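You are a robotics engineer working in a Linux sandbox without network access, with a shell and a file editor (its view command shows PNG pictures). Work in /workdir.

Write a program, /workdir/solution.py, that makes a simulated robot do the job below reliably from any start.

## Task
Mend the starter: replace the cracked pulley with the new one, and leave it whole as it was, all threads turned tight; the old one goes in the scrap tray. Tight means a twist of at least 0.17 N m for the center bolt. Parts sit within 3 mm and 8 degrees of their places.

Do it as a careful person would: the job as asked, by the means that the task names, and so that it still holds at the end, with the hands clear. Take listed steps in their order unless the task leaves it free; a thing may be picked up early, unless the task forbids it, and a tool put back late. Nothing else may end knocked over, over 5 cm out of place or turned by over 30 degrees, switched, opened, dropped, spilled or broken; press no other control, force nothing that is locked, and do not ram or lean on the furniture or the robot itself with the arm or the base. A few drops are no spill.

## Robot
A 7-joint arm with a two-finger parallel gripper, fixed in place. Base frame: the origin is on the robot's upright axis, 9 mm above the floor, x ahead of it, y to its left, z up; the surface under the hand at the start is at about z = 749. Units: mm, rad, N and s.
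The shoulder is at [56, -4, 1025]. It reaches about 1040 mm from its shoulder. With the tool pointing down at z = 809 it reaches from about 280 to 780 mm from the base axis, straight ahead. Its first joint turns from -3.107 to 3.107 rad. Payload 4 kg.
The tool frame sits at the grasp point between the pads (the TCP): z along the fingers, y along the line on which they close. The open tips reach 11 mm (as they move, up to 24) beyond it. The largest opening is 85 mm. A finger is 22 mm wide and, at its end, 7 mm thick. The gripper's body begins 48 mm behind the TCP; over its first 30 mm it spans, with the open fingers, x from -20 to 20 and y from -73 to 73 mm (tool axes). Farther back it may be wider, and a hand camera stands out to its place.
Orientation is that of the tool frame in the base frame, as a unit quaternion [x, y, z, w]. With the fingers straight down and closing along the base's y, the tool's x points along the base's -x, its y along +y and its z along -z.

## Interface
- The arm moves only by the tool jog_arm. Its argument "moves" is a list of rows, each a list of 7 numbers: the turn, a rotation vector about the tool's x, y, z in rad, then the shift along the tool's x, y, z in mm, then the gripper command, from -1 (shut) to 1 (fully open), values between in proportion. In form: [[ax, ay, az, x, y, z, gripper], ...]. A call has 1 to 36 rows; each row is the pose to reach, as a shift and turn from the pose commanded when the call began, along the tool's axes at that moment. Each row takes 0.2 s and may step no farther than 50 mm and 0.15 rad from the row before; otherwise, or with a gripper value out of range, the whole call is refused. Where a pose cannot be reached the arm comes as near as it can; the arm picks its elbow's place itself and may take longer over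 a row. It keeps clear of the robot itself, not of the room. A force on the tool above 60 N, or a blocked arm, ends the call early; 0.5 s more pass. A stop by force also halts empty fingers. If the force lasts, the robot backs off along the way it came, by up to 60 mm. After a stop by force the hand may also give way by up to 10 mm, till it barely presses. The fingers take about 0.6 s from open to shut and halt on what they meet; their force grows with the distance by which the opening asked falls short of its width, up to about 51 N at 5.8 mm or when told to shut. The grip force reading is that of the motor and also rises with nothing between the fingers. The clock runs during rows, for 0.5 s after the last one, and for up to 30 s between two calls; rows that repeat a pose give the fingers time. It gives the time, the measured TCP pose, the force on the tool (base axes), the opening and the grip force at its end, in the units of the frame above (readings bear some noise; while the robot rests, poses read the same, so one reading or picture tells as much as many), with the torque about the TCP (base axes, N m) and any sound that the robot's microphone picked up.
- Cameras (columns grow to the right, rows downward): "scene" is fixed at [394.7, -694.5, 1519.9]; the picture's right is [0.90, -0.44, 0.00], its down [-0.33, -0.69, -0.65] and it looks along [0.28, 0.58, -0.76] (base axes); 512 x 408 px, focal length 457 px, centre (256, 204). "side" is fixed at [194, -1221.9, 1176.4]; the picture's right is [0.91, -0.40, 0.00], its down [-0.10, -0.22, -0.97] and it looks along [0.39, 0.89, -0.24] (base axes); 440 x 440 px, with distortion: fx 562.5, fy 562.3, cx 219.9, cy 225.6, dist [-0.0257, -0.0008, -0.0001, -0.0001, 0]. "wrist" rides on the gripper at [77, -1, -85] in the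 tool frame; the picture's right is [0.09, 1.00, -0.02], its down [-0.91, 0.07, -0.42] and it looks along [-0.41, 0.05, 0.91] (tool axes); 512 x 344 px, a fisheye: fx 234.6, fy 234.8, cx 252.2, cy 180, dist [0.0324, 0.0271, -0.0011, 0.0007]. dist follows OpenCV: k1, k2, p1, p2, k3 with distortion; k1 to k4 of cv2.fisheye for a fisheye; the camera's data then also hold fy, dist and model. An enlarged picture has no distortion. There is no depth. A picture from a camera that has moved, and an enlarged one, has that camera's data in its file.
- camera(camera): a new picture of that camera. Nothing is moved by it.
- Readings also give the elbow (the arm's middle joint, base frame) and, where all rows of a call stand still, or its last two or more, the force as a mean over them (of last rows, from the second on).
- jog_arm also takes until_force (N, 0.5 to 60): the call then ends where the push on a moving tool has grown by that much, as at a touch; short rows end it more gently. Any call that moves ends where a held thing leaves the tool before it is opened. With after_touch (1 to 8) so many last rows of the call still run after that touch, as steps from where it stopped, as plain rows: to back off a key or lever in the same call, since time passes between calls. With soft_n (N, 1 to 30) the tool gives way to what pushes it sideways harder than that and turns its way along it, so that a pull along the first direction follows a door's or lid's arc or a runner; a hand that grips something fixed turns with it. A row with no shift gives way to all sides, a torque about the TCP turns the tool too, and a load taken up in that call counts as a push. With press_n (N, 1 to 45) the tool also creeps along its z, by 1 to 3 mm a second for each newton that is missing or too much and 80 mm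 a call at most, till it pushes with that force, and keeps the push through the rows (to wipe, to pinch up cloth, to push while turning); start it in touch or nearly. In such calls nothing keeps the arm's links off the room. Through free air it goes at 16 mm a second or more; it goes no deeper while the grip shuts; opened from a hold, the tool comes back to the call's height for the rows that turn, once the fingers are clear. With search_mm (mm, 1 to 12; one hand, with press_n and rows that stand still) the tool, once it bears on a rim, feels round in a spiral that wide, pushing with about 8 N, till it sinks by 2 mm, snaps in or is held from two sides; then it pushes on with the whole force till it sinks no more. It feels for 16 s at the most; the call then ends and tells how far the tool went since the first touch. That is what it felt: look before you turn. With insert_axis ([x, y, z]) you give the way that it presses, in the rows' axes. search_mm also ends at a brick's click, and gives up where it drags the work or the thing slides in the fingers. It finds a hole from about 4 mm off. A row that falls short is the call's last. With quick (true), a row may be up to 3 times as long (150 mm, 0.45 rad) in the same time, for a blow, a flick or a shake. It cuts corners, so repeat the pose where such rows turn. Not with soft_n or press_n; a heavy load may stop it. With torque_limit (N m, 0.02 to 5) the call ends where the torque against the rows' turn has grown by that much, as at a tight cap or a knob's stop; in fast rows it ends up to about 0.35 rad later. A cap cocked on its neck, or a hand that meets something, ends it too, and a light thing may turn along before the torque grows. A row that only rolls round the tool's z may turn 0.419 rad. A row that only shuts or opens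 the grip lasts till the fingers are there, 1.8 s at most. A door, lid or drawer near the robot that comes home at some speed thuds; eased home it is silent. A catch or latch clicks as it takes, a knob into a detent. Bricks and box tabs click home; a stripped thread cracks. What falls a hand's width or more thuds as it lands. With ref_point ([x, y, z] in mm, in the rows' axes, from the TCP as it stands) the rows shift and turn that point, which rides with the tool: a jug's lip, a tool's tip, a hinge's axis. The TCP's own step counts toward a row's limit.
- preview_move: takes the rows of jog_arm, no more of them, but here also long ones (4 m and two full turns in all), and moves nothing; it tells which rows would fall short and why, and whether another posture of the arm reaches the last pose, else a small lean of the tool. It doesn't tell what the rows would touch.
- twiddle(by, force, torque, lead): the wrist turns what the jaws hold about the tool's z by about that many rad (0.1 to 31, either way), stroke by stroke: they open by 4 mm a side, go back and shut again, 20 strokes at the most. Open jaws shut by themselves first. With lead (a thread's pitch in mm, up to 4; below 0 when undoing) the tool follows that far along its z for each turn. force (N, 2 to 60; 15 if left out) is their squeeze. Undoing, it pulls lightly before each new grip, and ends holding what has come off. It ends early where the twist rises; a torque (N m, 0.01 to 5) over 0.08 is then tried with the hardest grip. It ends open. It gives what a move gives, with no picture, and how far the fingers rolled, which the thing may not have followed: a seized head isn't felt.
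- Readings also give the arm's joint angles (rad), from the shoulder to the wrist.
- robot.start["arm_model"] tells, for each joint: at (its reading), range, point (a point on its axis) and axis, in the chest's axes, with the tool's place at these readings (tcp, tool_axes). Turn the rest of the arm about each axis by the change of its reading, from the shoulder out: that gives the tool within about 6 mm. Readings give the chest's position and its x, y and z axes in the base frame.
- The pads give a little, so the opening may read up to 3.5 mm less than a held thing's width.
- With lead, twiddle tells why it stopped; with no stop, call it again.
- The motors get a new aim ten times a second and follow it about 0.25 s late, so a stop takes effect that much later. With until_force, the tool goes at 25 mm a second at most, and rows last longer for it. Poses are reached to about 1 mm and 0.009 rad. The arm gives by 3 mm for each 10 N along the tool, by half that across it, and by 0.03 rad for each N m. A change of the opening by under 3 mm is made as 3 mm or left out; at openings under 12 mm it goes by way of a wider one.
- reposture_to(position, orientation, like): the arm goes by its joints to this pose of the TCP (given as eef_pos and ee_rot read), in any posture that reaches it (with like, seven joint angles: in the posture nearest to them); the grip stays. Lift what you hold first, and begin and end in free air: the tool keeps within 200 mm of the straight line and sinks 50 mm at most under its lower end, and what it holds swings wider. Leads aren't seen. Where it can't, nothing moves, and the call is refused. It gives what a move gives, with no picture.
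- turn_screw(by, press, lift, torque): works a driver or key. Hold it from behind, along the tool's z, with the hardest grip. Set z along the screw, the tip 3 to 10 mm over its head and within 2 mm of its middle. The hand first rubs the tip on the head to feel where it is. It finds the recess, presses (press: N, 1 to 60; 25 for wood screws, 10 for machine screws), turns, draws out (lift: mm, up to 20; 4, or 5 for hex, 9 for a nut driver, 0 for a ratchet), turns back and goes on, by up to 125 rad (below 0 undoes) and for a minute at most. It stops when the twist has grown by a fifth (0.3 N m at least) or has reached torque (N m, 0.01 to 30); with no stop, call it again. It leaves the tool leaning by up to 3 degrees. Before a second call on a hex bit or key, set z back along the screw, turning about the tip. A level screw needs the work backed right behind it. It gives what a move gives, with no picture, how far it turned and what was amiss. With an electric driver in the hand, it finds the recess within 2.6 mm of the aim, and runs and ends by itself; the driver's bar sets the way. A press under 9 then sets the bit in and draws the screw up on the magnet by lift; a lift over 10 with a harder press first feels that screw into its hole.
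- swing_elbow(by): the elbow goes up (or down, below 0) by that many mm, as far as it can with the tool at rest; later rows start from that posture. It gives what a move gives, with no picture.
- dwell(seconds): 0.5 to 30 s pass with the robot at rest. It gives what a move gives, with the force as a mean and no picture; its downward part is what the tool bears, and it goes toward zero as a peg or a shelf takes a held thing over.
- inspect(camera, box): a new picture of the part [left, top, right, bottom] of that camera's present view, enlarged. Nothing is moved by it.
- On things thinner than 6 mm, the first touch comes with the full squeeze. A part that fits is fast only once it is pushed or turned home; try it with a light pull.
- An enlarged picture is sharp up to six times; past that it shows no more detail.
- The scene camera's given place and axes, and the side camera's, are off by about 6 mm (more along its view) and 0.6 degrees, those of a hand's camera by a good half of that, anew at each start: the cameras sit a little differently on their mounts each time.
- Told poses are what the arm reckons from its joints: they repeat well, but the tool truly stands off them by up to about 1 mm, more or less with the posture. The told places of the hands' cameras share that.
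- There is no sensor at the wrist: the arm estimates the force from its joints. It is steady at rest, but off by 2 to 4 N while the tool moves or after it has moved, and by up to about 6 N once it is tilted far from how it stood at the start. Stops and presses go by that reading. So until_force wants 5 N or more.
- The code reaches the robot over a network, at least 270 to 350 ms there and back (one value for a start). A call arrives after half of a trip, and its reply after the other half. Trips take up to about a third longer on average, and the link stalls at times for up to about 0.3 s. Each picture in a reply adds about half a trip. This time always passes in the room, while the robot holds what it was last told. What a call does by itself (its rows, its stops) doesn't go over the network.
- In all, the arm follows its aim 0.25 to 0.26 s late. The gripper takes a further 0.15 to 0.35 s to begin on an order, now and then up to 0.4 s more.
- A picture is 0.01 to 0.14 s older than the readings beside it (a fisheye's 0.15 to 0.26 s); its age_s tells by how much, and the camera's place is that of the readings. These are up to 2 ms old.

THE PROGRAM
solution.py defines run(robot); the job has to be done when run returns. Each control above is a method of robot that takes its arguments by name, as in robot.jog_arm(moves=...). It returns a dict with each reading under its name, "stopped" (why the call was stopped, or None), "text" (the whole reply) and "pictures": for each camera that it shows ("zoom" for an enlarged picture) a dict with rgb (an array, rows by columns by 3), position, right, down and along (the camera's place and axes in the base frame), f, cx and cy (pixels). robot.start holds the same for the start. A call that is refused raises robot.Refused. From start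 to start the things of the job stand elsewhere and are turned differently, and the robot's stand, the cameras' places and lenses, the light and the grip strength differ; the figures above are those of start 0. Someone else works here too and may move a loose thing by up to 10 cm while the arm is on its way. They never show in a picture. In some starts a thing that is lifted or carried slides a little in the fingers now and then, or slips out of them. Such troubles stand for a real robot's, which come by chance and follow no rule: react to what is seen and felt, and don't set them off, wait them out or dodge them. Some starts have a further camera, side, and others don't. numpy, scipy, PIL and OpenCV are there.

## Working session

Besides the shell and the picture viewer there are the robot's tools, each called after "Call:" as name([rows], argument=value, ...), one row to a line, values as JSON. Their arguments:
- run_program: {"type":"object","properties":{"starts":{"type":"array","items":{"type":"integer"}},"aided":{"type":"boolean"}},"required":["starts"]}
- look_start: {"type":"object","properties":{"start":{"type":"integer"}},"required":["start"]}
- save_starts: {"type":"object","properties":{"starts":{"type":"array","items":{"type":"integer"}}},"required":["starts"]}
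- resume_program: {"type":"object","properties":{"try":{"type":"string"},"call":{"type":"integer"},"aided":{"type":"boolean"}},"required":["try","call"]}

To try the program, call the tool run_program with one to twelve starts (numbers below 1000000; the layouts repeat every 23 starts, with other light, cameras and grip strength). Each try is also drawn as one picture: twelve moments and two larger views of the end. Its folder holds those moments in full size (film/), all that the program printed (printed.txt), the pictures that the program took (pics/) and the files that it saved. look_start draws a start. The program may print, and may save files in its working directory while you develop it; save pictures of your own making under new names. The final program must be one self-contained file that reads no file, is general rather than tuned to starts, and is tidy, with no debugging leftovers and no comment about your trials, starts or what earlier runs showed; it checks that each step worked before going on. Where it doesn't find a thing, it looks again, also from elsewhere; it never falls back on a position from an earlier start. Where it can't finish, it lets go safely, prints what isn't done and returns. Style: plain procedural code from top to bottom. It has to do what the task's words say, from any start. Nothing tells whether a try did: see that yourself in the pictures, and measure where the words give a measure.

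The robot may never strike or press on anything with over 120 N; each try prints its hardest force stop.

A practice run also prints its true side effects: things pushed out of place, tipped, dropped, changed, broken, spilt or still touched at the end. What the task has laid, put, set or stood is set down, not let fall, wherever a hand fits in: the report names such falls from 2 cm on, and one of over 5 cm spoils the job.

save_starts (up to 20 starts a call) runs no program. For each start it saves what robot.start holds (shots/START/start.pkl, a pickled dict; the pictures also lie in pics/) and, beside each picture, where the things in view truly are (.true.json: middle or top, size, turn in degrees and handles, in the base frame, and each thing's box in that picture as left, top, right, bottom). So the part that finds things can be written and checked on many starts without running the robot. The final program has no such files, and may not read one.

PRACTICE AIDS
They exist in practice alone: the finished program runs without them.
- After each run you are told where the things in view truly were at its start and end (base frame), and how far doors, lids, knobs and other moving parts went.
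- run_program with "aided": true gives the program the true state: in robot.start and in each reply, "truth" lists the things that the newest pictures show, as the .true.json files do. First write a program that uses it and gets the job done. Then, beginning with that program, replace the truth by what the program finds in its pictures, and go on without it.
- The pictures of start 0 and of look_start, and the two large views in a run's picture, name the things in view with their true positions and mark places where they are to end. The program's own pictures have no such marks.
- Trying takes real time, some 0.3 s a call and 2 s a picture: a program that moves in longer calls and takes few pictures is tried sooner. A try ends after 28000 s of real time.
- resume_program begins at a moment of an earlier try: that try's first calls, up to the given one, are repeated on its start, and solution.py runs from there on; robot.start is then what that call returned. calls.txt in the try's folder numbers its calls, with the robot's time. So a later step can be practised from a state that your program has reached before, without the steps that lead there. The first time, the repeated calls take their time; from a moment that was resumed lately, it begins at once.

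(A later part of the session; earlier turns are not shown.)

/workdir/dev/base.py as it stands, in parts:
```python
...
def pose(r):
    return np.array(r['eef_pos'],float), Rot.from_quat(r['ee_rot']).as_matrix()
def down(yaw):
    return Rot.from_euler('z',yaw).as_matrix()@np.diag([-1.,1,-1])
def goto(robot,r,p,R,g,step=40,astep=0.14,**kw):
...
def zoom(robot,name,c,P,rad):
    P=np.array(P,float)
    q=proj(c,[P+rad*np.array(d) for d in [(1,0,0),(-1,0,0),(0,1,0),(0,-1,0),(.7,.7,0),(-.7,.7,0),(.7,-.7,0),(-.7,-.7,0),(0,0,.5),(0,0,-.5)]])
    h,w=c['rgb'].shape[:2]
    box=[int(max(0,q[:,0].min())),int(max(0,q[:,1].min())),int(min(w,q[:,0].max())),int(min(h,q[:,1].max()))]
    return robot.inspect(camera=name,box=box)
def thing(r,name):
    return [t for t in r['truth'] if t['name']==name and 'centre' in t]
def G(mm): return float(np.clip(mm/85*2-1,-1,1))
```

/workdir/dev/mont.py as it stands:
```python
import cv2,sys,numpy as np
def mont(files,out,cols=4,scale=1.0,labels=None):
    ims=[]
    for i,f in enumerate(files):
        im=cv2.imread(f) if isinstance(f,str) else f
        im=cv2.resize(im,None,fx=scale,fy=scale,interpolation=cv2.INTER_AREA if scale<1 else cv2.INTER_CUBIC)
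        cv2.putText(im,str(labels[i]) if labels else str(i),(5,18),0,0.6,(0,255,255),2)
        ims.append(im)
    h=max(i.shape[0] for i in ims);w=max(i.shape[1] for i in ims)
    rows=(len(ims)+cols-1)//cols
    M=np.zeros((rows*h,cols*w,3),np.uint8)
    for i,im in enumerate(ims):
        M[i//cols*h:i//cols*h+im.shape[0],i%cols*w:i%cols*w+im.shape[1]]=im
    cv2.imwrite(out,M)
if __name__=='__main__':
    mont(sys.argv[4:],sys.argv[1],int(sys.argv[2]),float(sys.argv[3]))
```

View /workdir/dev/a.png

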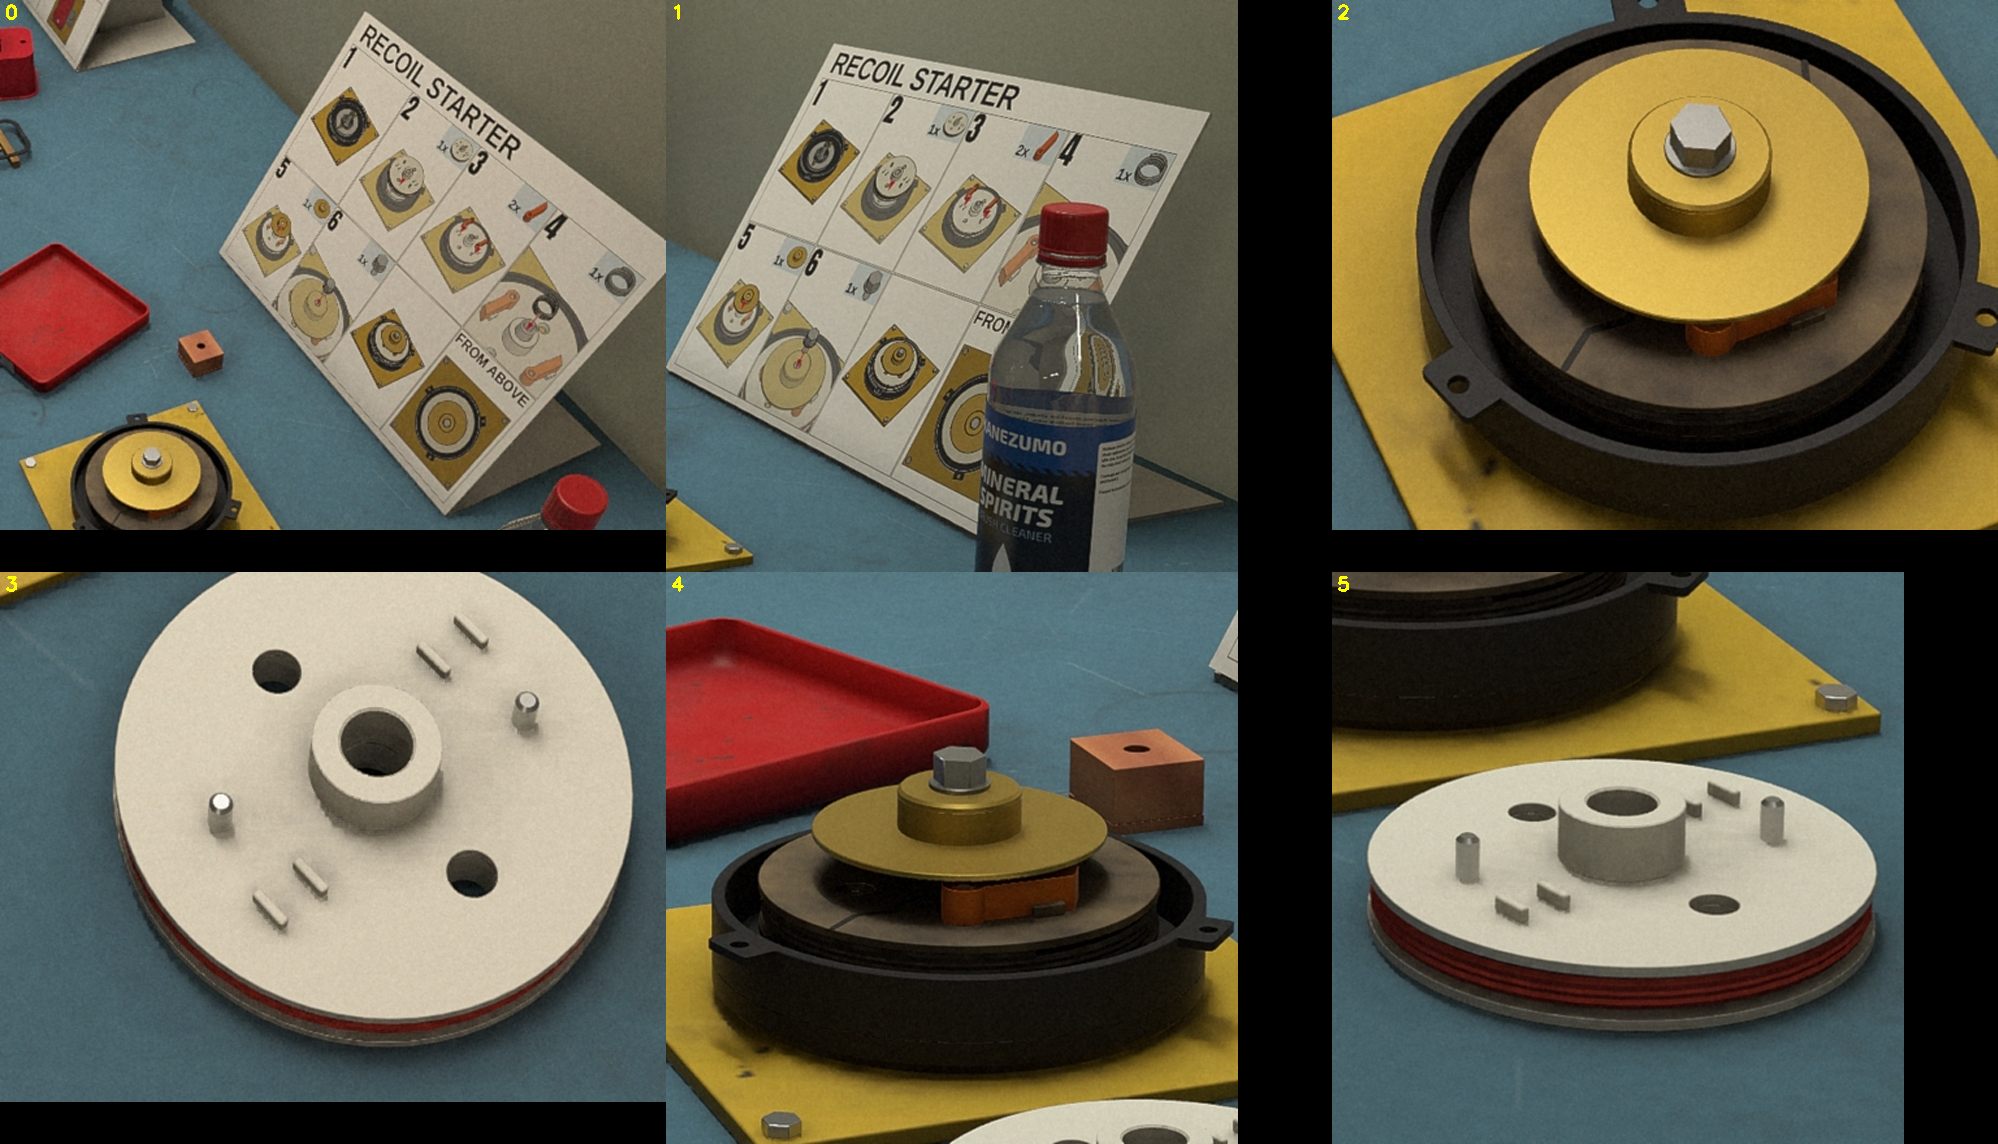

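View /workdir/dev/b.png

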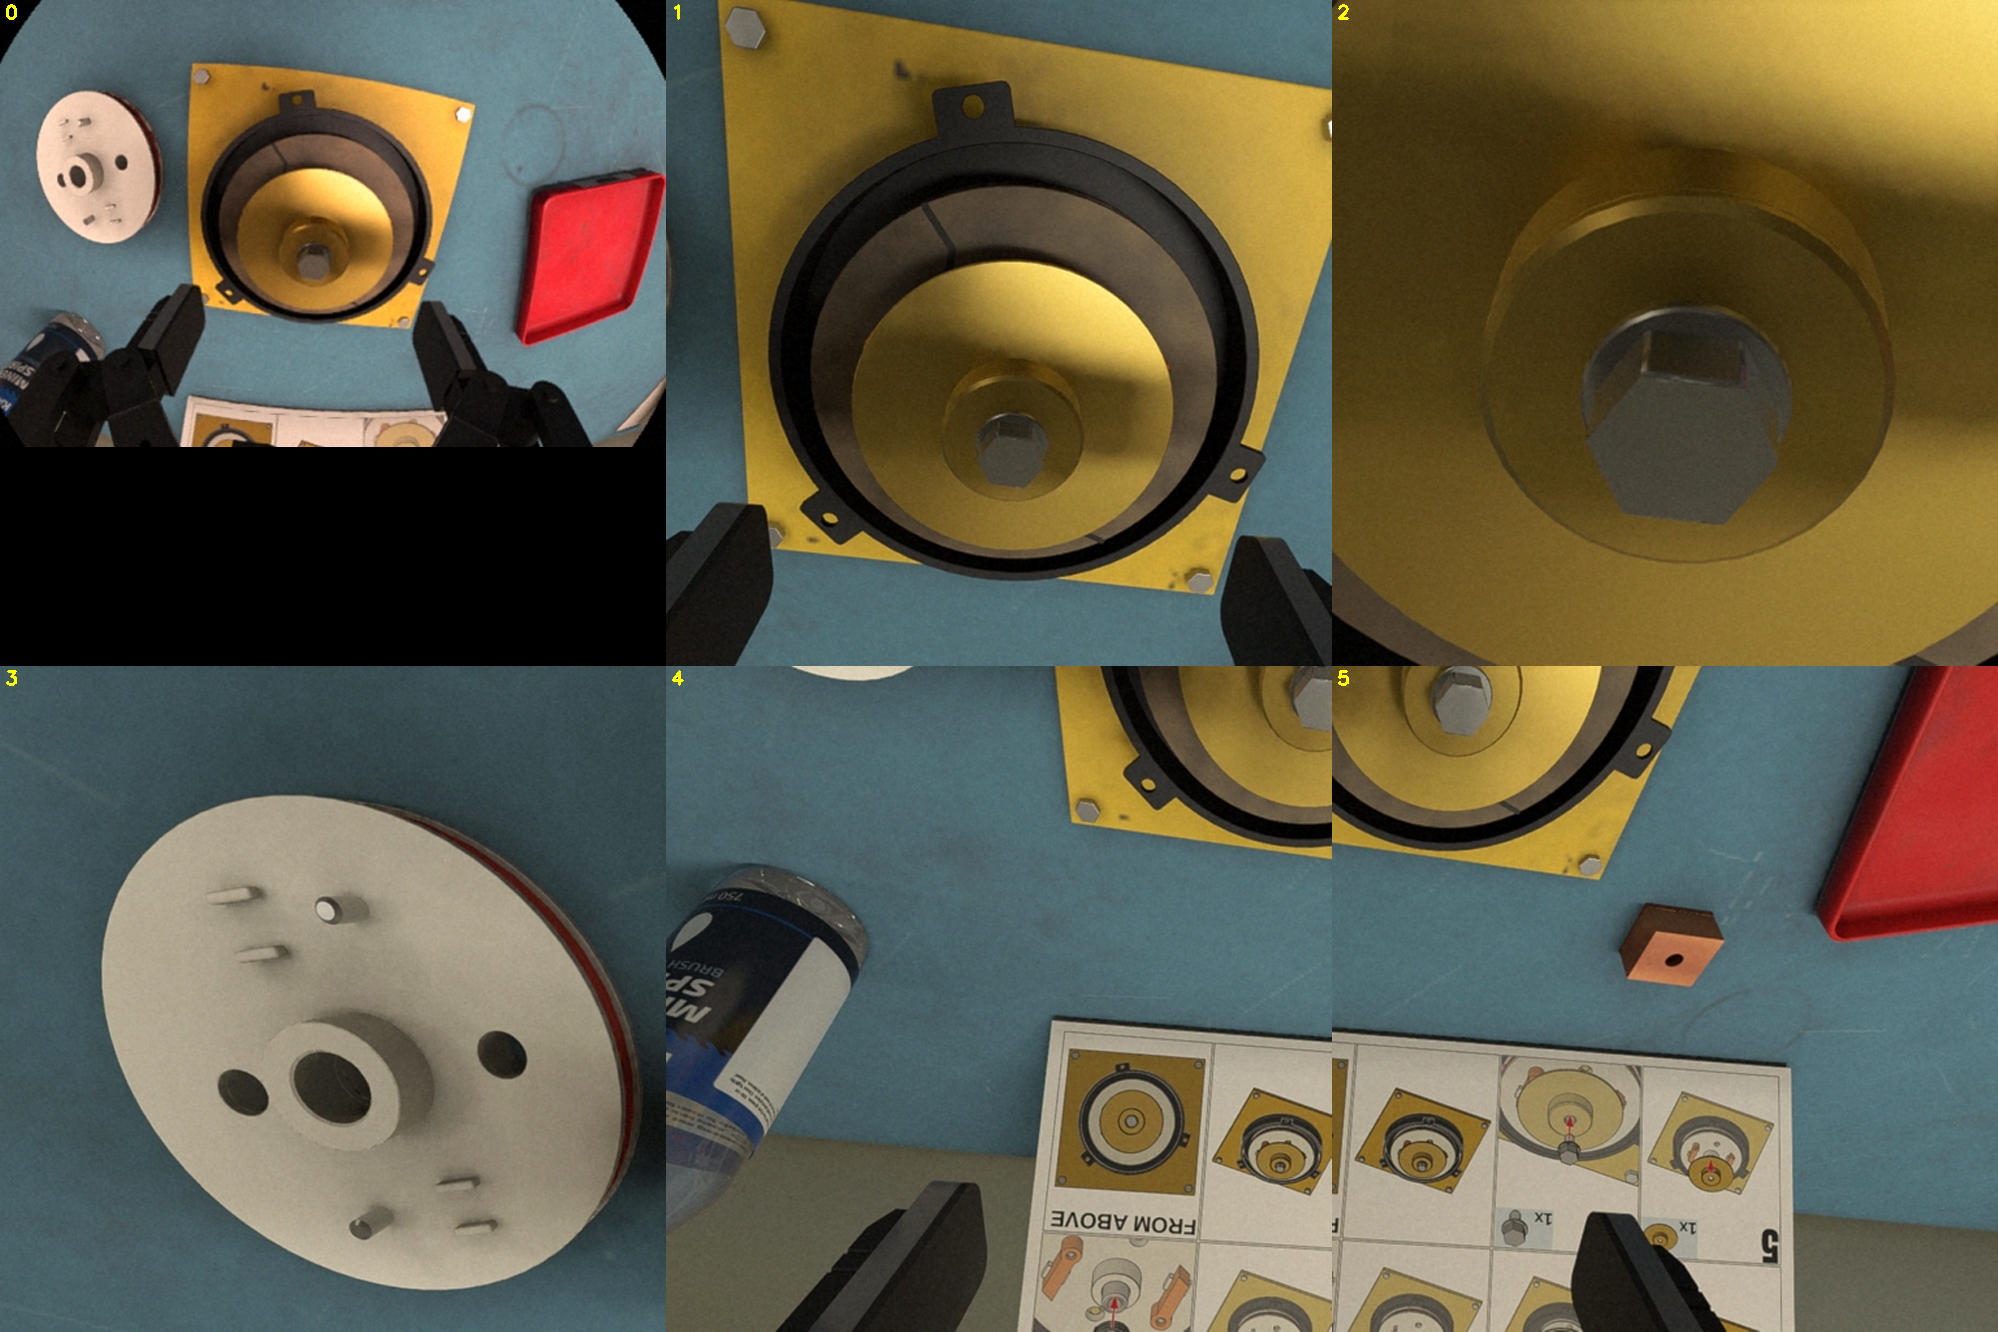

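```bash
cd /workdir; cat > dev/kin.py <<'E'
import numpy as np,pickle
from scipy.spatial.transform import Rotation as Rot
np.set_printoptions(precision=3,suppress=True,linewidth=160)
def fk(m,q):
    R=np.eye(3);t=np.zeros(3);pts=[];axs=[]
    for a,p,q0,qi in zip(m['axis'],m['point'],m['at'],q):
        a=np.array(a)/np.linalg.norm(a);p=np.array(p)
        pts.append(R@p+t);axs.append(R@a)
        Q=Rot.from_rotvec(a*(qi-q0)).as_matrix()
        t=R@(p-Q@p)+t;R=R@Q
    return R@np.array(m['tcp'])+t,R@np.array(m['tool_axes']).T,np.array(pts),np.array(axs)
if __name__=='__main__':
  for s in [0,7]:
    d=pickle.load(open(f'shots/{s}/start.pkl','rb'));m=d['arm_model']
    print(Rot.from_quat(d['ee_rot']).as_matrix(), m['tool_axes'])
    for q in [np.zeros(7),[0,.8,0,1.0,0,np.pi-1.8,np.pi/2]]:
        for x in fk(m,q): print(x)
  for s in range(23):
    d=pickle.load(open(f'shots/{s}/start.pkl','rb'))
    R=Rot.from_quat(d['ee_rot']).as_matrix();c=d['pictures']['wrist']
    print(s,d['joint angles'],d['chest position'],R.T@(c['position']-d['eef_pos']),R.T@c['along'],c['f'],c['rgb'].shape, round(np.arctan2(-R[1,0],-R[0,0]),2))
E
python3 dev/kin.py
```

```text
[[-1.     0.002  0.002]
 [ 0.002  1.    -0.   ]
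 [-0.002  0.    -1.   ]] [[-1.0, 0.0021, -0.0017], [0.0021, 1.0, 0.0008], [0.0017, 0.0008, -1.0]]
[  59.83     1.384 1044.618]
[[-1. -0.  0.]
 [ 0. -1.  0.]
 [ 0.  0.  1.]]
[[  60.       0.    -128.4  ]
 [  59.974   -5.381   -0.   ]
 [  59.969  -11.735  210.421]
 [  59.977   -5.339  420.81 ]
 [  59.972    0.974  629.2  ]
 [  59.937    1.175  735.117]
 [  59.869    1.36   902.618]]
[[ 0.  0.  1.]
 [-0.  1.  0.]
 [ 0. -0. -1.]
 [-0.  1. -0.]
 [ 0. -0. -1.]
 [ 0.  1. -0.]
 [-0. -0. -1.]]
[667.995   1.384 -87.693]
[[-0.  1. -0.]
 [ 1.  0. -0.]
 [-0. -0. -1.]]
[[  60.       0.    -128.4  ]
 [  59.974   -5.381   -0.   ]
 [ 210.917  -11.734  146.606]
 [ 361.847   -5.338  293.179]
 [ 564.788    0.976  245.837]
 [ 667.944    1.179  221.807]
 [ 668.011    1.347   54.307]]
[[ 0.     0.     1.   ]
 [-0.     1.     0.   ]
 [-0.717 -0.    -0.697]
 [-0.     1.    -0.   ]
 [-0.974 -0.     0.227]
 [-0.     1.    -0.   ]
 [ 0.     0.     1.   ]]
[[-1.  0.  0.]
 [ 0.  1.  0.]
 [ 0.  0. -1.]] [[-1.0, 0.0004, 0.0], [0.0004, 1.0, -0.0004], [0.0, -0.0004, -1.0]]
[  59.956    1.435 1044.677]
[[-1. -0.  0.]
 [ 0. -1.  0.]
 [ 0.  0.  1.]]
[[  60.       0.    -128.4  ]
 [  59.946   -5.336    0.   ]
 [  59.947  -11.712  210.42 ]
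 [  59.96    -5.352  420.773]
 [  60.005    0.999  629.284]
 [  59.93     1.178  735.177]
 [  59.952    1.386  902.677]]
[[ 0.  0.  1.]
 [ 0.  1.  0.]
 [ 0.  0. -1.]
 [ 0.  1. -0.]
 [-0.  0. -1.]
 [ 0.  1. -0.]
 [-0. -0. -1.]]
[667.92    1.293 -87.758]
[[ 0.  1. -0.]
 [ 1. -0. -0.]
 [-0. -0. -1.]]
[[  60.       0.    -128.4  ]
 [  59.946   -5.336    0.   ]
 [ 210.893  -11.715  146.601]
 [ 361.8     -5.357  293.146]
 [ 564.849    0.964  245.729]
 [ 667.99     1.128  221.742]
 [ 667.968    1.31    54.242]]
[[ 0.     0.     1.   ]
 [ 0.     1.     0.   ]
 [-0.717  0.    -0.697]
 [ 0.     1.    -0.   ]
 [-0.974  0.     0.227]
 [ 0.     1.    -0.   ]
 [ 0.     0.     1.   ]]
0 [-0.833, 0.843, -1.716, 1.604, 0.836, 1.655, 2.279] [0.0, 0.0, 1024.9] [ 76.83   -0.454 -84.554] [-0.413  0.052  0.909] 234.6 (344, 512, 3) -0.0
1 [2.215, -0.916, 1.29, 1.649, 0.885, 1.742, 2.26] [-0.2, 0.2, 1025.0] [ 80.894  -3.162 -78.6  ] [-0.45  -0.023  0.893] 254.0 (344, 512, 3) -0.0
2 [0.293, 0.347, 0.695, 1.566, -0.229, 1.309, -2.709] [-0.1, -0.0, 1024.8] [ 84.243  -4.131 -82.669] [-0.391 -0.034  0.92 ] 258.2 (344, 512, 3) 0.0
3 [0.01, 0.028, -0.351, 1.447, 0.01, 1.67, 2.78] [-0.1, 0.1, 1024.7] [ 74.869   3.55  -80.65 ] [-0.39  -0.017  0.921] 259.9 (344, 512, 3) -0.0
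4 [-0.052, 0.23, -0.719, 1.499, 0.152, 1.468, 2.471] [-0.1, 0.0, 1024.7] [ 77.9  -2.2 -82.4] [-0.387 -0.024  0.922] 233.1 (344, 512, 3) -0.0
5 [0.414, 0.518, 0.771, 1.447, -0.365, 1.321, -2.761] [-0.0, -0.0, 1024.7] [ 78.838  -3.9   -80.858] [-0.476  0.052  0.878] 252.0 (344, 512, 3) -0.0
6 [-1.248, 0.309, 0.007, 1.532, -0.002, 1.3, -1.887] [-0.2, -0.1, 1024.7] [ 80.7   2.9 -81.8] [-0.465 -0.021  0.885] 238.4 (344, 512, 3) -0.0
7 [-1.787, 0.188, 0.026, 1.604, -0.005, 1.349, -1.326] [0.1, -0.1, 1024.7] [ 78.2   1.5 -80.6] [-0.449 -0.041  0.892] 225.9 (344, 512, 3) -0.0
8 [-0.902, 0.377, 0.026, 1.754, -0.01, 1.011, -2.211] [-0.0, 0.1, 1024.7] [ 75.5  -1.2 -81.4] [-0.504  0.006  0.864] 249.3 (344, 512, 3) -0.0
9 [-0.735, 0.473, -1.318, 1.396, 0.456, 1.611, 2.606] [0.0, -0.0, 1024.8] [ 75.637  -1.131 -80.256] [-0.363 -0.034  0.931] 259.7 (344, 512, 3) -0.0
10 [-0.899, 0.569, -0.005, 1.527, 0.003, 1.047, -2.25] [-0.1, -0.1, 1024.8] [ 76.063  -0.837 -81.35 ] [-0.446  0.035  0.894] 238.4 (344, 512, 3) 0.0
11 [2.032, -0.244, 1.377, 1.501, 0.244, 1.686, 2.51] [0.1, -0.0, 1024.7] [ 75.135  -1.565 -82.547] [-0.444 -0.023  0.896] 230.1 (344, 512, 3) 0.0
12 [-0.12, 0.503, 0.639, 1.395, -0.298, 1.342, -2.374] [-0.1, 0.1, 1024.8] [ 82.309  -4.335 -81.3  ] [-0.465  0.013  0.885] 240.0 (344, 512, 3) 0.0
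13 [-0.007, 0.312, 0.48, 1.368, -0.143, 1.496, -2.662] [-0.1, -0.1, 1024.8] [ 79.401  -0.541 -80.   ] [-0.457  0.026  0.889] 246.9 (344, 512, 3) 0.0
14 [-1.428, 0.337, 0.009, 1.436, -0.003, 1.367, -1.705] [-0.1, 0.1, 1024.7] [ 82.137   0.537 -81.666] [-0.46   0.058  0.886] 230.0 (344, 512, 3) 0.0
15 [-0.93, 0.274, 0.0, 1.501, 0.0, 1.367, -2.211] [0.0, 0.1, 1024.6] [ 75.5  -1.3 -80.1] [-0.45  -0.064  0.891] 258.7 (344, 512, 3) -0.0
16 [-0.042, 0.532, 0.56, 1.637, -0.314, 1.063, -2.447] [0.1, 0.2, 1024.8] [ 77.6   6.8 -83.7] [-0.488  0.041  0.872] 260.8 (344, 512, 3) -0.0
17 [-0.045, 0.489, 0.656, 1.361, -0.297, 1.388, -2.445] [-0.0, 0.2, 1024.9] [ 75.834   4.9   -82.952] [-0.446  0.056  0.893] 247.6 (344, 512, 3) -0.0
18 [-0.977, 0.307, 0.405, 1.381, -0.12, 1.477, -1.765] [0.0, -0.1, 1024.7] [ 76.396   2.187 -83.004] [-0.509  0.045  0.86 ] 253.7 (344, 512, 3) 0.0
19 [-0.909, 0.162, 0.026, 1.484, -0.003, 1.496, -2.208] [0.1, -0.2, 1024.7] [ 82.9   6.2 -83.1] [-0.381 -0.01   0.925] 262.7 (344, 512, 3) -0.0
20 [-0.298, 0.162, 0.265, 1.316, -0.042, 1.67, -2.583] [0.1, -0.0, 1025.1] [ 78.61    6.457 -80.486] [-0.375 -0.055  0.926] 245.4 (344, 512, 3) 0.0
21 [-0.899, 0.375, -0.003, 1.503, 0.002, 1.265, -2.248] [0.0, 0.1, 1025.0] [ 83.092  -4.066 -80.8  ] [-0.406  0.045  0.913] 260.7 (344, 512, 3) -0.0
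22 [-1.066, 0.248, 0.021, 1.545, -0.005, 1.347, -2.054] [-0.0, 0.0, 1024.8] [ 80.614   6.772 -83.414] [-0.396  0.028  0.918] 254.6 (344, 512, 3) -0.0
```

```bash
cd /workdir; python3 - <<'E'
s=open('dev/base.py').read()
s=s.replace("return Rot.from_euler('z',yaw).as_matrix()@np.diag([-1.,1,-1])","return Rot.from_euler('z',yaw).as_matrix()@np.diag([1.,-1,-1])")
s+='''
def show(tag,r):
    skip=('chest','elbow','joints allow')
    print('##',tag,' | '.join(l for l in r['text'].split('\\n') if not l.startswith(skip)),'STOP',r['stopped'])
def prep(robot,r,az):
    p,R=pose(r); p[2]=max(p[2],1160)
    r=goto(robot,r,p,R,1); show('up',r)
    r=robot.reposture_to(position=[60+450*np.cos(az),450*np.sin(az),1160],orientation=list(Rot.from_matrix(down(az)).as_quat()),like=[az,.3,0,1.2,0,1.6,0]); show('rep',r)
    return r
'''
open('dev/base.py','w').write(s)
E
cat dev/base.py > solution.py; cat >> solution.py <<'E'
def run(robot):
    r=robot.start; side=r['pictures']['side']; scene=r['pictures']['scene']
    B=np.array(thing(r,'center bolt')[0]['centre']); B[2]=827
    robot.inspect(camera='side',box=[40,50,160,170])
    for b in [[340,40,430,120],[410,80,500,160],[310,90,400,170],[430,130,500,200]]: robot.inspect(camera='scene',box=b)
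    az=np.arctan2(B[1],B[0]-60)
    r=prep(robot,r,az)
    R=down(np.radians(-3))
    r=goto(robot,r,B+[0,0,120],R,G(30)); show('a',r)
    r=goto(robot,r,B+[0,0,40],R,G(30)); show('a',r)
    r=goto(robot,r,B+[0,0,18],R,G(30),step=10); show('a',r)
    zoom(robot,'side',side,B,40)
    zoom(robot,'side',side,B+[0,0,100],140)
    for i in range(4):
        r=robot.twiddle(by=-31,force=30,lead=-1.25); show('tw',r)
        zoom(robot,'side',side,B,40)
        print(thing(robot.camera(camera='wrist'),'center bolt'))
        if r['opening']<17: break
E
```

```text
(no output)
```

Call:
run_program(starts=[0], aided=true)

```text
start 0: the program ran to its end; ended at 236 s after 21 calls; force stops 0; side effects: rc bolt is still touched; picture: runs/004_start0/film.png
truly, at the start (base frame, mm): new pulley middle [638.0, -400.0, 764.0], turned 13.0 degrees; starter pawl middle [666.0, -261.0, 795.0], turned -93.0 degrees; starter pawl middle [664.0, -189.0, 795.0], turned 87.0 degrees; pawl retainer middle [665.0, -225.0, 810.0], turned -93.0 degrees; center bolt middle [665.0, -225.0, 814.0], turned -93.0 degrees; cracked pulley middle [665.0, -225.0, 789.0], turned -93.0 degrees; scrap tray top [683.0, 38.0, 753.0], turned -73.0 degrees; brake fluid bottle middle [377.0, -152.0, 859.0], turned -39.0 degrees; scrap tray middle [683.0, 38.0, 760.0], turned -73.0 degrees
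truly, at the end (base frame, mm): new pulley middle [638.0, -400.0, 764.0], turned 13.0 degrees; starter pawl middle [666.0, -261.0, 795.0], turned -93.0 degrees; starter pawl middle [664.0, -189.0, 795.0], turned 87.0 degrees; pawl retainer middle [665.0, -225.0, 810.0], turned -93.0 degrees; center bolt middle [665.0, -225.0, 827.0], turned 63.0 degrees; cracked pulley middle [665.0, -225.0, 789.0], turned -93.0 degrees; scrap tray top [683.0, 38.0, 753.0], turned -73.0 degrees; scrap tray middle [683.0, 38.0, 760.0], turned -73.0 degrees; brake fluid bottle middle [377.0, -152.0, 859.0], turned -39.0 degrees; mineral spirits bottle middle [833.0, -489.0, 869.0], turned -79.0 degrees; leaflet middle [993.0, -156.0, 878.0], turned -90.0 degrees
2, -157.2, 1159.9] | ee_rot: [0.984, -0.177, -0.001, 0.0] | ft_force: [-1.3, -0.5, 2.5] | torque: [-0.04, 0.12, -0.12] | opening: 85.1 | grip_force: 0.1 | joint angles: [-0.358, 0.339, 0.003, 1.079, -0.002, 1.724, 0.003] STOP None
## a time_s: 15.2 | eef_pos: [664.9, -224.6, 947.4] | ee_rot: [1.0, -0.026, 0.002, 0.0] | ft_force: [-0.6, -0.6, -0.4] | torque: [0.18, 0.24, -0.09] | opening: 29.6 | grip_force: 0.1 | joint angles: [-0.37, 0.906, -0.035, 0.754, 0.028, 1.478, 0.295] STOP None
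## a time_s: 16.9 | eef_pos: [664.6, -225.8, 867.2] | ee_rot: [1.0, -0.026, 0.0, 0.0] | ft_force: [-0.2, -1.4, 1.7] | torque: [0.22, 0.18, -0.15] | opening: 29.6 | grip_force: 0.1 | joint angles: [-0.372, 0.958, -0.033, 0.902, 0.028, 1.279, 0.293] STOP None
## a time_s: 18.4 | eef_pos: [665.4, -224.6, 844.5] | ee_rot: [1.0, -0.026, 0.0, 0.0] | ft_force: [1.2, -0.8, 1.2] | torque: [0.18, 0.35, -0.03] | opening: 29.6 | grip_force: 0.1 | joint angles: [-0.37, 0.981, -0.033, 0.932, 0.028, 1.229, 0.291] STOP None
## tw time_s: 95.2 | eef_pos: [665.3, -225.5, 847.8] | ee_rot: [0.2, 0.98, -0.001, 0.006] | ft_force: [-0.8, 0.1, 1.8] | mean force: [-0.78, 0.1, 1.83] | torque: [-0.05, 0.11, -0.05] | opening: 24.4 | grip_force: 0.1 | joint angles: [-0.564, 1.033, -0.555, 0.934, 0.496, 1.274, 2.845] | fingers rolled: -15.359 | strokes: 6 STOP None
[{'name': 'center bolt', 'centre': [665.0, -225.0, 818.0], 'size': [18.0, 18.0, 26.0], 'yaw': 67.0, 'tilt': 0, 'foot_top_z': [805.0, 830.0]}]
## tw time_s: 165.8 | eef_pos: [664.3, -225.4, 850.8] | ee_rot: [0.207, 0.978, 0.009, 0.001] | ft_force: [0.3, 1.2, 1.1] | mean force: [0.17, 1.23, 1.07] | torque: [-0.19, 0.18, -0.02] | opening: 24.4 | grip_force: 0.0 | joint angles: [-0.569, 1.038, -0.555, 0.913, 0.473, 1.297, 2.85] | fingers rolled: -12.566 | strokes: 5 STOP None
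[{'name': 'center bolt', 'centre': [665.0, -225.0, 820.0], 'size': [18.0, 18.0, 26.0], 'yaw': 65.0, 'tilt': 0, 'foot_top_z': [807.0, 833.0]}]
## tw time_s: 234.6 | eef_pos: [665.0, -225.4, 858.9] | ee_rot: [0.204, 0.979, 0.003, 0.001] | ft_force: [0.4, 0.9, 2.9] | torque: [-0.08, 0.23, -0.24] | opening: 15.9 | grip_force: 51.6 | joint angles: [-0.555, 1.026, -0.538, 0.901, 0.464, 1.312, 2.861] | fingers rolled: -12.566 | strokes: 5 | stopped: it has come off its thread and is still held STOP it has come off its thread and is still held
[{'name': 'center bolt', 'centre': [665.0, -225.0, 827.0], 'size': [18.0, 18.0, 26.0], 'yaw': 63.0, 'tilt': 2, 'foot_top_z': [814.0, 840.0]}]
```

```bash
cd /workdir; P=runs/004_start0/pics; ls $P | grep png | tr '\n' ' '; python3 dev/mont.py dev/a.png 4 1.0 $(ls $P/*zoom.png)
```

```text
000_scene.png 000_side.png 000_wrist.png 001_zoom.png 002_zoom.png 003_zoom.png 004_zoom.png 005_zoom.png 013_zoom.png 014_zoom.png 017_zoom.png 018_wrist.png 021_zoom.png 022_wrist.png 025_zoom.png 026_wrist.png 
```

View /workdir/dev/a.png

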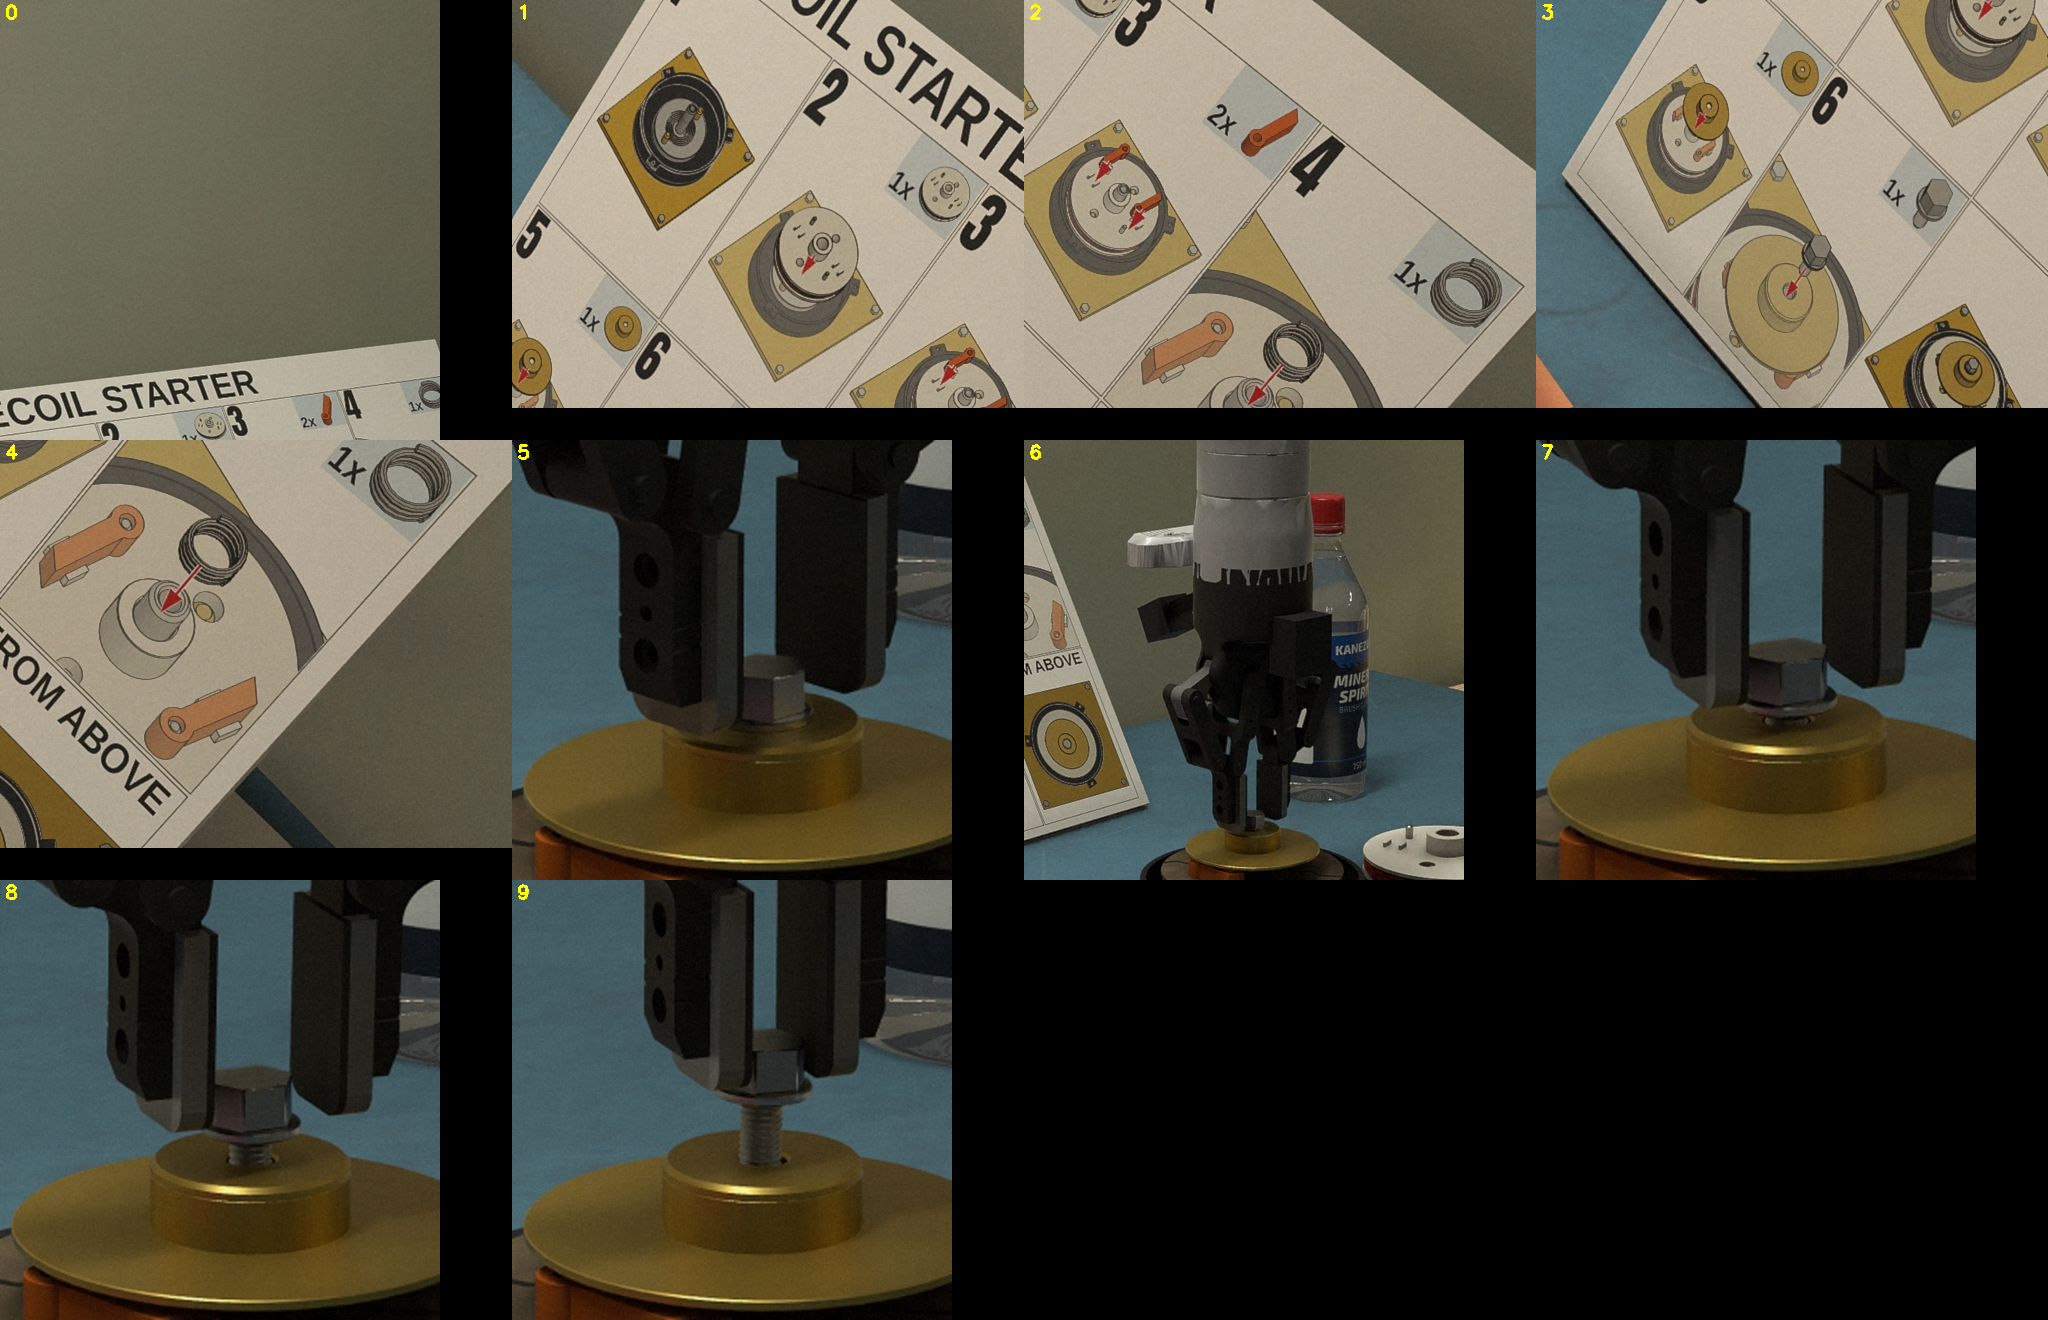

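```bash
cd /workdir; tail -4 runs/004_start0/calls.txt; cat >> dev/base.py <<'E'
def wz(robot,P,rad):
    c=robot.camera(camera='wrist'); t=c.get('truth')
    if t: print('   truth',[(x['name'],x['centre'],x['size'],x['yaw'],x['tilt'],x['foot_top_z']) for x in t if 'centre' in x and x['size'][2]<40])
    return zoom(robot,'wrist',c['pictures']['wrist'],P,rad)
E
cat dev/base.py > solution.py; cat >> solution.py <<'E'
def run(robot):
    r=robot.start; print(r.keys())
    side=robot.camera(camera='side')['pictures']['side']; scene=robot.camera(camera='scene')['pictures']['scene']
    B=np.array([665,-225,827.])
    p,R=pose(r)
    r=goto(robot,r,p-[0,0,10],R,-1,step=2,until_force=6); show('dn',r)
    zoom(robot,'side',side,B,40)
    p,R=pose(r)
    r=goto(robot,r,p,R,G(55)); show('op',r)
    zoom(robot,'side',side,B,40)
    R=down(np.radians(-3))
    r=goto(robot,r,B+[0,0,40],R,G(55)); show('a',r)
    wz(robot,B,40)
    r=goto(robot,r,B+[0,0,-5],R,G(55),step=5,until_force=6); show('touch',r)
    p,_=pose(r)
    r=goto(robot,r,[665,-225,p[2]+6],R,G(55)); show('a',r)
    r=goto(robot,r,pose(r)[0],R,-1); show('grip',r)
    zoom(robot,'side',side,B,50)
    r=goto(robot,r,pose(r)[0]+[0,0,50],R,-1,step=5); show('lift',r)
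    zoom(robot,'side',side,B,70)
    zoom(robot,'side',side,B-[0,0,20],30)
    wz(robot,B+[0,0,30],60)
    r=goto(robot,r,[520,-100,pose(r)[0][2]],R,-1); show('mv',r)
    r=goto(robot,r,[520,-100,790],R,-1); show('mv',r)
    r=goto(robot,r,[520,-100,765],R,-1,step=2,until_force=6); show('dn',r)
    r=goto(robot,r,pose(r)[0],R,G(60)); show('op',r)
    r=goto(robot,r,[520,-100,900],R,1); show('mv',r)
    zoom(robot,'side',side,[520,-100,760],50)
    wz(robot,[520,-100,760],50)
    zoom(robot,'side',side,B-[0,0,25],60)
    zoom(robot,'scene',scene,B-[0,0,25],60)
    r=goto(robot,r,B+[-70,0,30],R,1); show('mv',r)
    wz(robot,B-[0,0,30],65)
    wz(robot,B-[0,0,20],20)
    r=goto(robot,r,B+[0,0,30],R,1); show('mv',r)
    wz(robot,B-[0,0,30],65)
    wz(robot,B-[0,0,20],20)
E
```

```text
18 166.6 s camera
19 234.6 s twiddle
20 234.9 s inspect
21 235.4 s camera
```

Call:
resume_program(try="004_start0", call=19, aided=true)

```text
start 0: the program ran to its end; ended at 278 s after 38 calls; force stops 0; side effects: none; picture: runs/005_start0/film.png
truly, at the start (base frame, mm): new pulley middle [638.0, -400.0, 764.0], turned 13.0 degrees; starter pawl middle [666.0, -261.0, 795.0], turned -93.0 degrees; pawl retainer middle [665.0, -225.0, 810.0], turned -93.0 degrees; center bolt middle [665.0, -225.0, 814.0], turned -93.0 degrees; cracked pulley middle [665.0, -225.0, 789.0], turned -93.0 degrees; scrap tray top [683.0, 38.0, 753.0], turned -73.0 degrees; paint can middle [411.0, -184.0, 826.0], turned 20.0 degrees; scrap tray middle [683.0, 38.0, 760.0], turned -73.0 degrees
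truly, at the end (base frame, mm): new pulley middle [638.0, -400.0, 764.0], turned 13.0 degrees; starter pawl middle [666.0, -261.0, 795.0], turned -93.0 degrees; starter pawl middle [664.0, -189.0, 795.0], turned 87.0 degrees; friction spring middle [665.0, -225.0, 809.0], turned -93.0 degrees; pawl retainer middle [520.0, -99.0, 756.0], turned -93.0 degrees; center bolt middle [521.0, -100.0, 762.0], turned 63.0 degrees; cracked pulley middle [665.0, -225.0, 789.0], turned -93.0 degrees; scrap tray top [683.0, 38.0, 753.0], turned -73.0 degrees; paint can middle [411.0, -184.0, 826.0], turned 20.0 degrees; scrap tray middle [683.0, 38.0, 760.0], turned -73.0 degrees; mineral spirits bottle middle [833.0, -489.0, 869.0], turned -79.0 degrees; leaflet middle [993.0, -156.0, 878.0], turned -90.0 degrees
 804.0]), ('scrap tray', [683.0, 38.0, 760.0], [158.0, 158.0, 22.0], -73.0, 0, [749.0, 771.0])]
   truth [('new pulley', [638.0, -400.0, 764.0], [119.0, 119.0, 30.0], 13.0, 0, [749.0, 779.0]), ('starter pawl', [666.0, -261.0, 795.0], [13.0, 44.0, 11.0], -93.0, 0, [790.0, 801.0]), ('starter pawl', [664.0, -189.0, 795.0], [13.0, 44.0, 11.0], 87.0, 0, [790.0, 801.0]), ('friction spring', [665.0, -225.0, 809.0], [22.0, 22.0, 11.0], -93.0, 0, [804.0, 815.0]), ('pawl retainer', [520.0, -99.0, 756.0], [87.0, 87.0, 14.0], -93.0, 0, [749.0, 764.0]), ('center bolt', [521.0, -100.0, 762.0], [18.0, 18.0, 26.0], 63.0, 0, [749.0, 775.0]), ('cracked pulley', [665.0, -225.0, 789.0], [119.0, 119.0, 30.0], -93.0, 0, [774.0, 804.0]), ('scrap tray', [683.0, 38.0, 760.0], [158.0, 158.0, 22.0], -73.0, 0, [749.0, 771.0])]
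## mv time_s: 275.6 | eef_pos: [665.1, -224.0, 857.6] | ee_rot: [1.0, -0.027, -0.001, 0.0] | ft_force: [0.8, 0.5, 0.6] | torque: [0.02, 0.22, -0.06] | opening: 84.7 | grip_force: 0.1 | joint angles: [-0.34, 0.967, 0.044, 0.916, -0.037, 1.26, 0.321] STOP None
   truth [('new pulley', [638.0, -400.0, 764.0], [119.0, 119.0, 30.0], 13.0, 0, [749.0, 779.0]), ('starter pawl', [666.0, -261.0, 795.0], [13.0, 44.0, 11.0], -93.0, 0, [790.0, 801.0]), ('starter pawl', [664.0, -189.0, 795.0], [13.0, 44.0, 11.0], 87.0, 0, [790.0, 801.0]), ('friction spring', [665.0, -225.0, 809.0], [22.0, 22.0, 11.0], -93.0, 0, [804.0, 815.0]), ('pawl retainer', [520.0, -99.0, 756.0], [87.0, 87.0, 14.0], -93.0, 0, [749.0, 764.0]), ('center bolt', [521.0, -100.0, 762.0], [18.0, 18.0, 26.0], 63.0, 0, [749.0, 775.0]), ('cracked pulley', [665.0, -225.0, 789.0], [119.0, 119.0, 30.0], -93.0, 0, [774.0, 804.0]), ('scrap tray', [683.0, 38.0, 760.0], [158.0, 158.0, 22.0], -73.0, 0, [749.0, 771.0])]
   truth [('new pulley', [638.0, -400.0, 764.0], [119.0, 119.0, 30.0], 13.0, 0, [749.0, 779.0]), ('starter pawl', [666.0, -261.0, 795.0], [13.0, 44.0, 11.0], -93.0, 0, [790.0, 801.0]), ('starter pawl', [664.0, -189.0, 795.0], [13.0, 44.0, 11.0], 87.0, 0, [790.0, 801.0]), ('friction spring', [665.0, -225.0, 809.0], [22.0, 22.0, 11.0], -93.0, 0, [804.0, 815.0]), ('pawl retainer', [520.0, -99.0, 756.0], [87.0, 87.0, 14.0], -93.0, 0, [749.0, 764.0]), ('center bolt', [521.0, -100.0, 762.0], [18.0, 18.0, 26.0], 63.0, 0, [749.0, 775.0]), ('cracked pulley', [665.0, -225.0, 789.0], [119.0, 119.0, 30.0], -93.0, 0, [774.0, 804.0]), ('scrap tray', [683.0, 38.0, 760.0], [158.0, 158.0, 22.0], -73.0, 0, [749.0, 771.0])]
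```

```bash
cd /workdir; P=runs/005_start0/pics; grep '##' runs/005_start0/printed.txt | sed 's/ | torque[^|]*//; s/ | joint angles: [^]]*]//' | cut -c1-230; ls $P | grep zoom.png | tr '\n' ' '; python3 dev/mont.py dev/a.png 4 1.0 $(ls $P/*zoom.png)
```

```text
## dn time_s: 237.6 | eef_pos: [665.1, -225.4, 853.6] | ee_rot: [0.204, 0.979, 0.003, 0.001] | ft_force: [1.0, 1.1, 3.0]| opening: 15.9 | grip_force: 50.5 | stopped in row 6: the force on the tool changed by as much as was asked; 
## op time_s: 239.9 | eef_pos: [665.1, -225.4, 853.5] | ee_rot: [0.204, 0.979, 0.002, 0.001] | ft_force: [0.5, 1.2, 2.5] | mean force: [0.57, 1.2, 2.59]| opening: 55.1 | grip_force: 0.0 STOP None
## a time_s: 245.4 | eef_pos: [665.6, -224.9, 867.0] | ee_rot: [1.0, -0.025, 0.001, 0.001] | ft_force: [1.1, 0.6, 1.9]| opening: 55.1 | grip_force: 0.1 STOP None
## touch time_s: 249.6 | eef_pos: [664.8, -225.3, 825.0] | ee_rot: [1.0, -0.024, -0.003, -0.001] | ft_force: [-0.3, -0.6, 4.1]| opening: 55.1 | grip_force: 0.3 | stopped in row 11: the force on the tool changed by as much as was a
## a time_s: 250.8 | eef_pos: [664.8, -225.5, 831.0] | ee_rot: [1.0, -0.024, 0.001, 0.001] | ft_force: [0.0, 0.3, 1.9]| opening: 55.1 | grip_force: 0.1 STOP None
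## grip time_s: 252.5 | eef_pos: [664.8, -225.6, 830.8] | ee_rot: [1.0, -0.028, 0.001, 0.001] | ft_force: [0.3, 0.5, 1.9]| opening: 36.3 | grip_force: 50.6 STOP None
## lift time_s: 256.4 | eef_pos: [665.3, -225.1, 881.0] | ee_rot: [1.0, -0.028, 0.0, 0.001] | ft_force: [1.6, 0.8, -0.2]| opening: 36.3 | grip_force: 50.0 STOP None
## mv time_s: 260.4 | eef_pos: [519.1, -100.6, 881.7] | ee_rot: [1.0, -0.024, -0.002, -0.001] | ft_force: [0.8, 0.1, -0.8]| opening: 36.3 | grip_force: 50.1 STOP None
## mv time_s: 262.1 | eef_pos: [520.5, -99.2, 789.7] | ee_rot: [1.0, -0.028, 0.002, -0.004] | ft_force: [-1.7, 0.2, -0.4]| opening: 36.3 | grip_force: 50.6 STOP None
## dn time_s: 264.9 | eef_pos: [520.8, -100.2, 776.9] | ee_rot: [1.0, -0.029, 0.0, 0.001] | ft_force: [-1.7, -0.2, 0.5]| opening: 36.3 | grip_force: 50.5 | stopped in row 10: the force on the tool changed by as much as was asked; 
## op time_s: 266.1 | eef_pos: [519.9, -99.7, 777.1] | ee_rot: [1.0, -0.023, 0.001, 0.001] | ft_force: [-1.0, -0.4, 0.4]| opening: 59.9 | grip_force: 0.0 STOP None
## mv time_s: 267.9 | eef_pos: [520.7, -100.7, 900.1] | ee_rot: [1.0, -0.025, -0.001, 0.0] | ft_force: [-0.5, 0.6, 0.9]| opening: 84.7 | grip_force: 0.1 STOP None
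## mv time_s: 272.1 | eef_pos: [594.2, -225.6, 855.9] | ee_rot: [1.0, -0.028, -0.001, -0.001] | ft_force: [-0.7, 1.0, 1.9]| opening: 84.7 | grip_force: 0.2 STOP None
## mv time_s: 275.6 | eef_pos: [665.1, -224.0, 857.6] | ee_rot: [1.0, -0.027, -0.001, 0.0] | ft_force: [0.8, 0.5, 0.6]| opening: 84.7 | grip_force: 0.1 STOP None
029_zoom.png 031_zoom.png 034_zoom.png 039_zoom.png 041_zoom.png 042_zoom.png 044_zoom.png 051_zoom.png 053_zoom.png 054_zoom.png 055_zoom.png 058_zoom.png 060_zoom.png 063_zoom.png 065_zoom.png 
```

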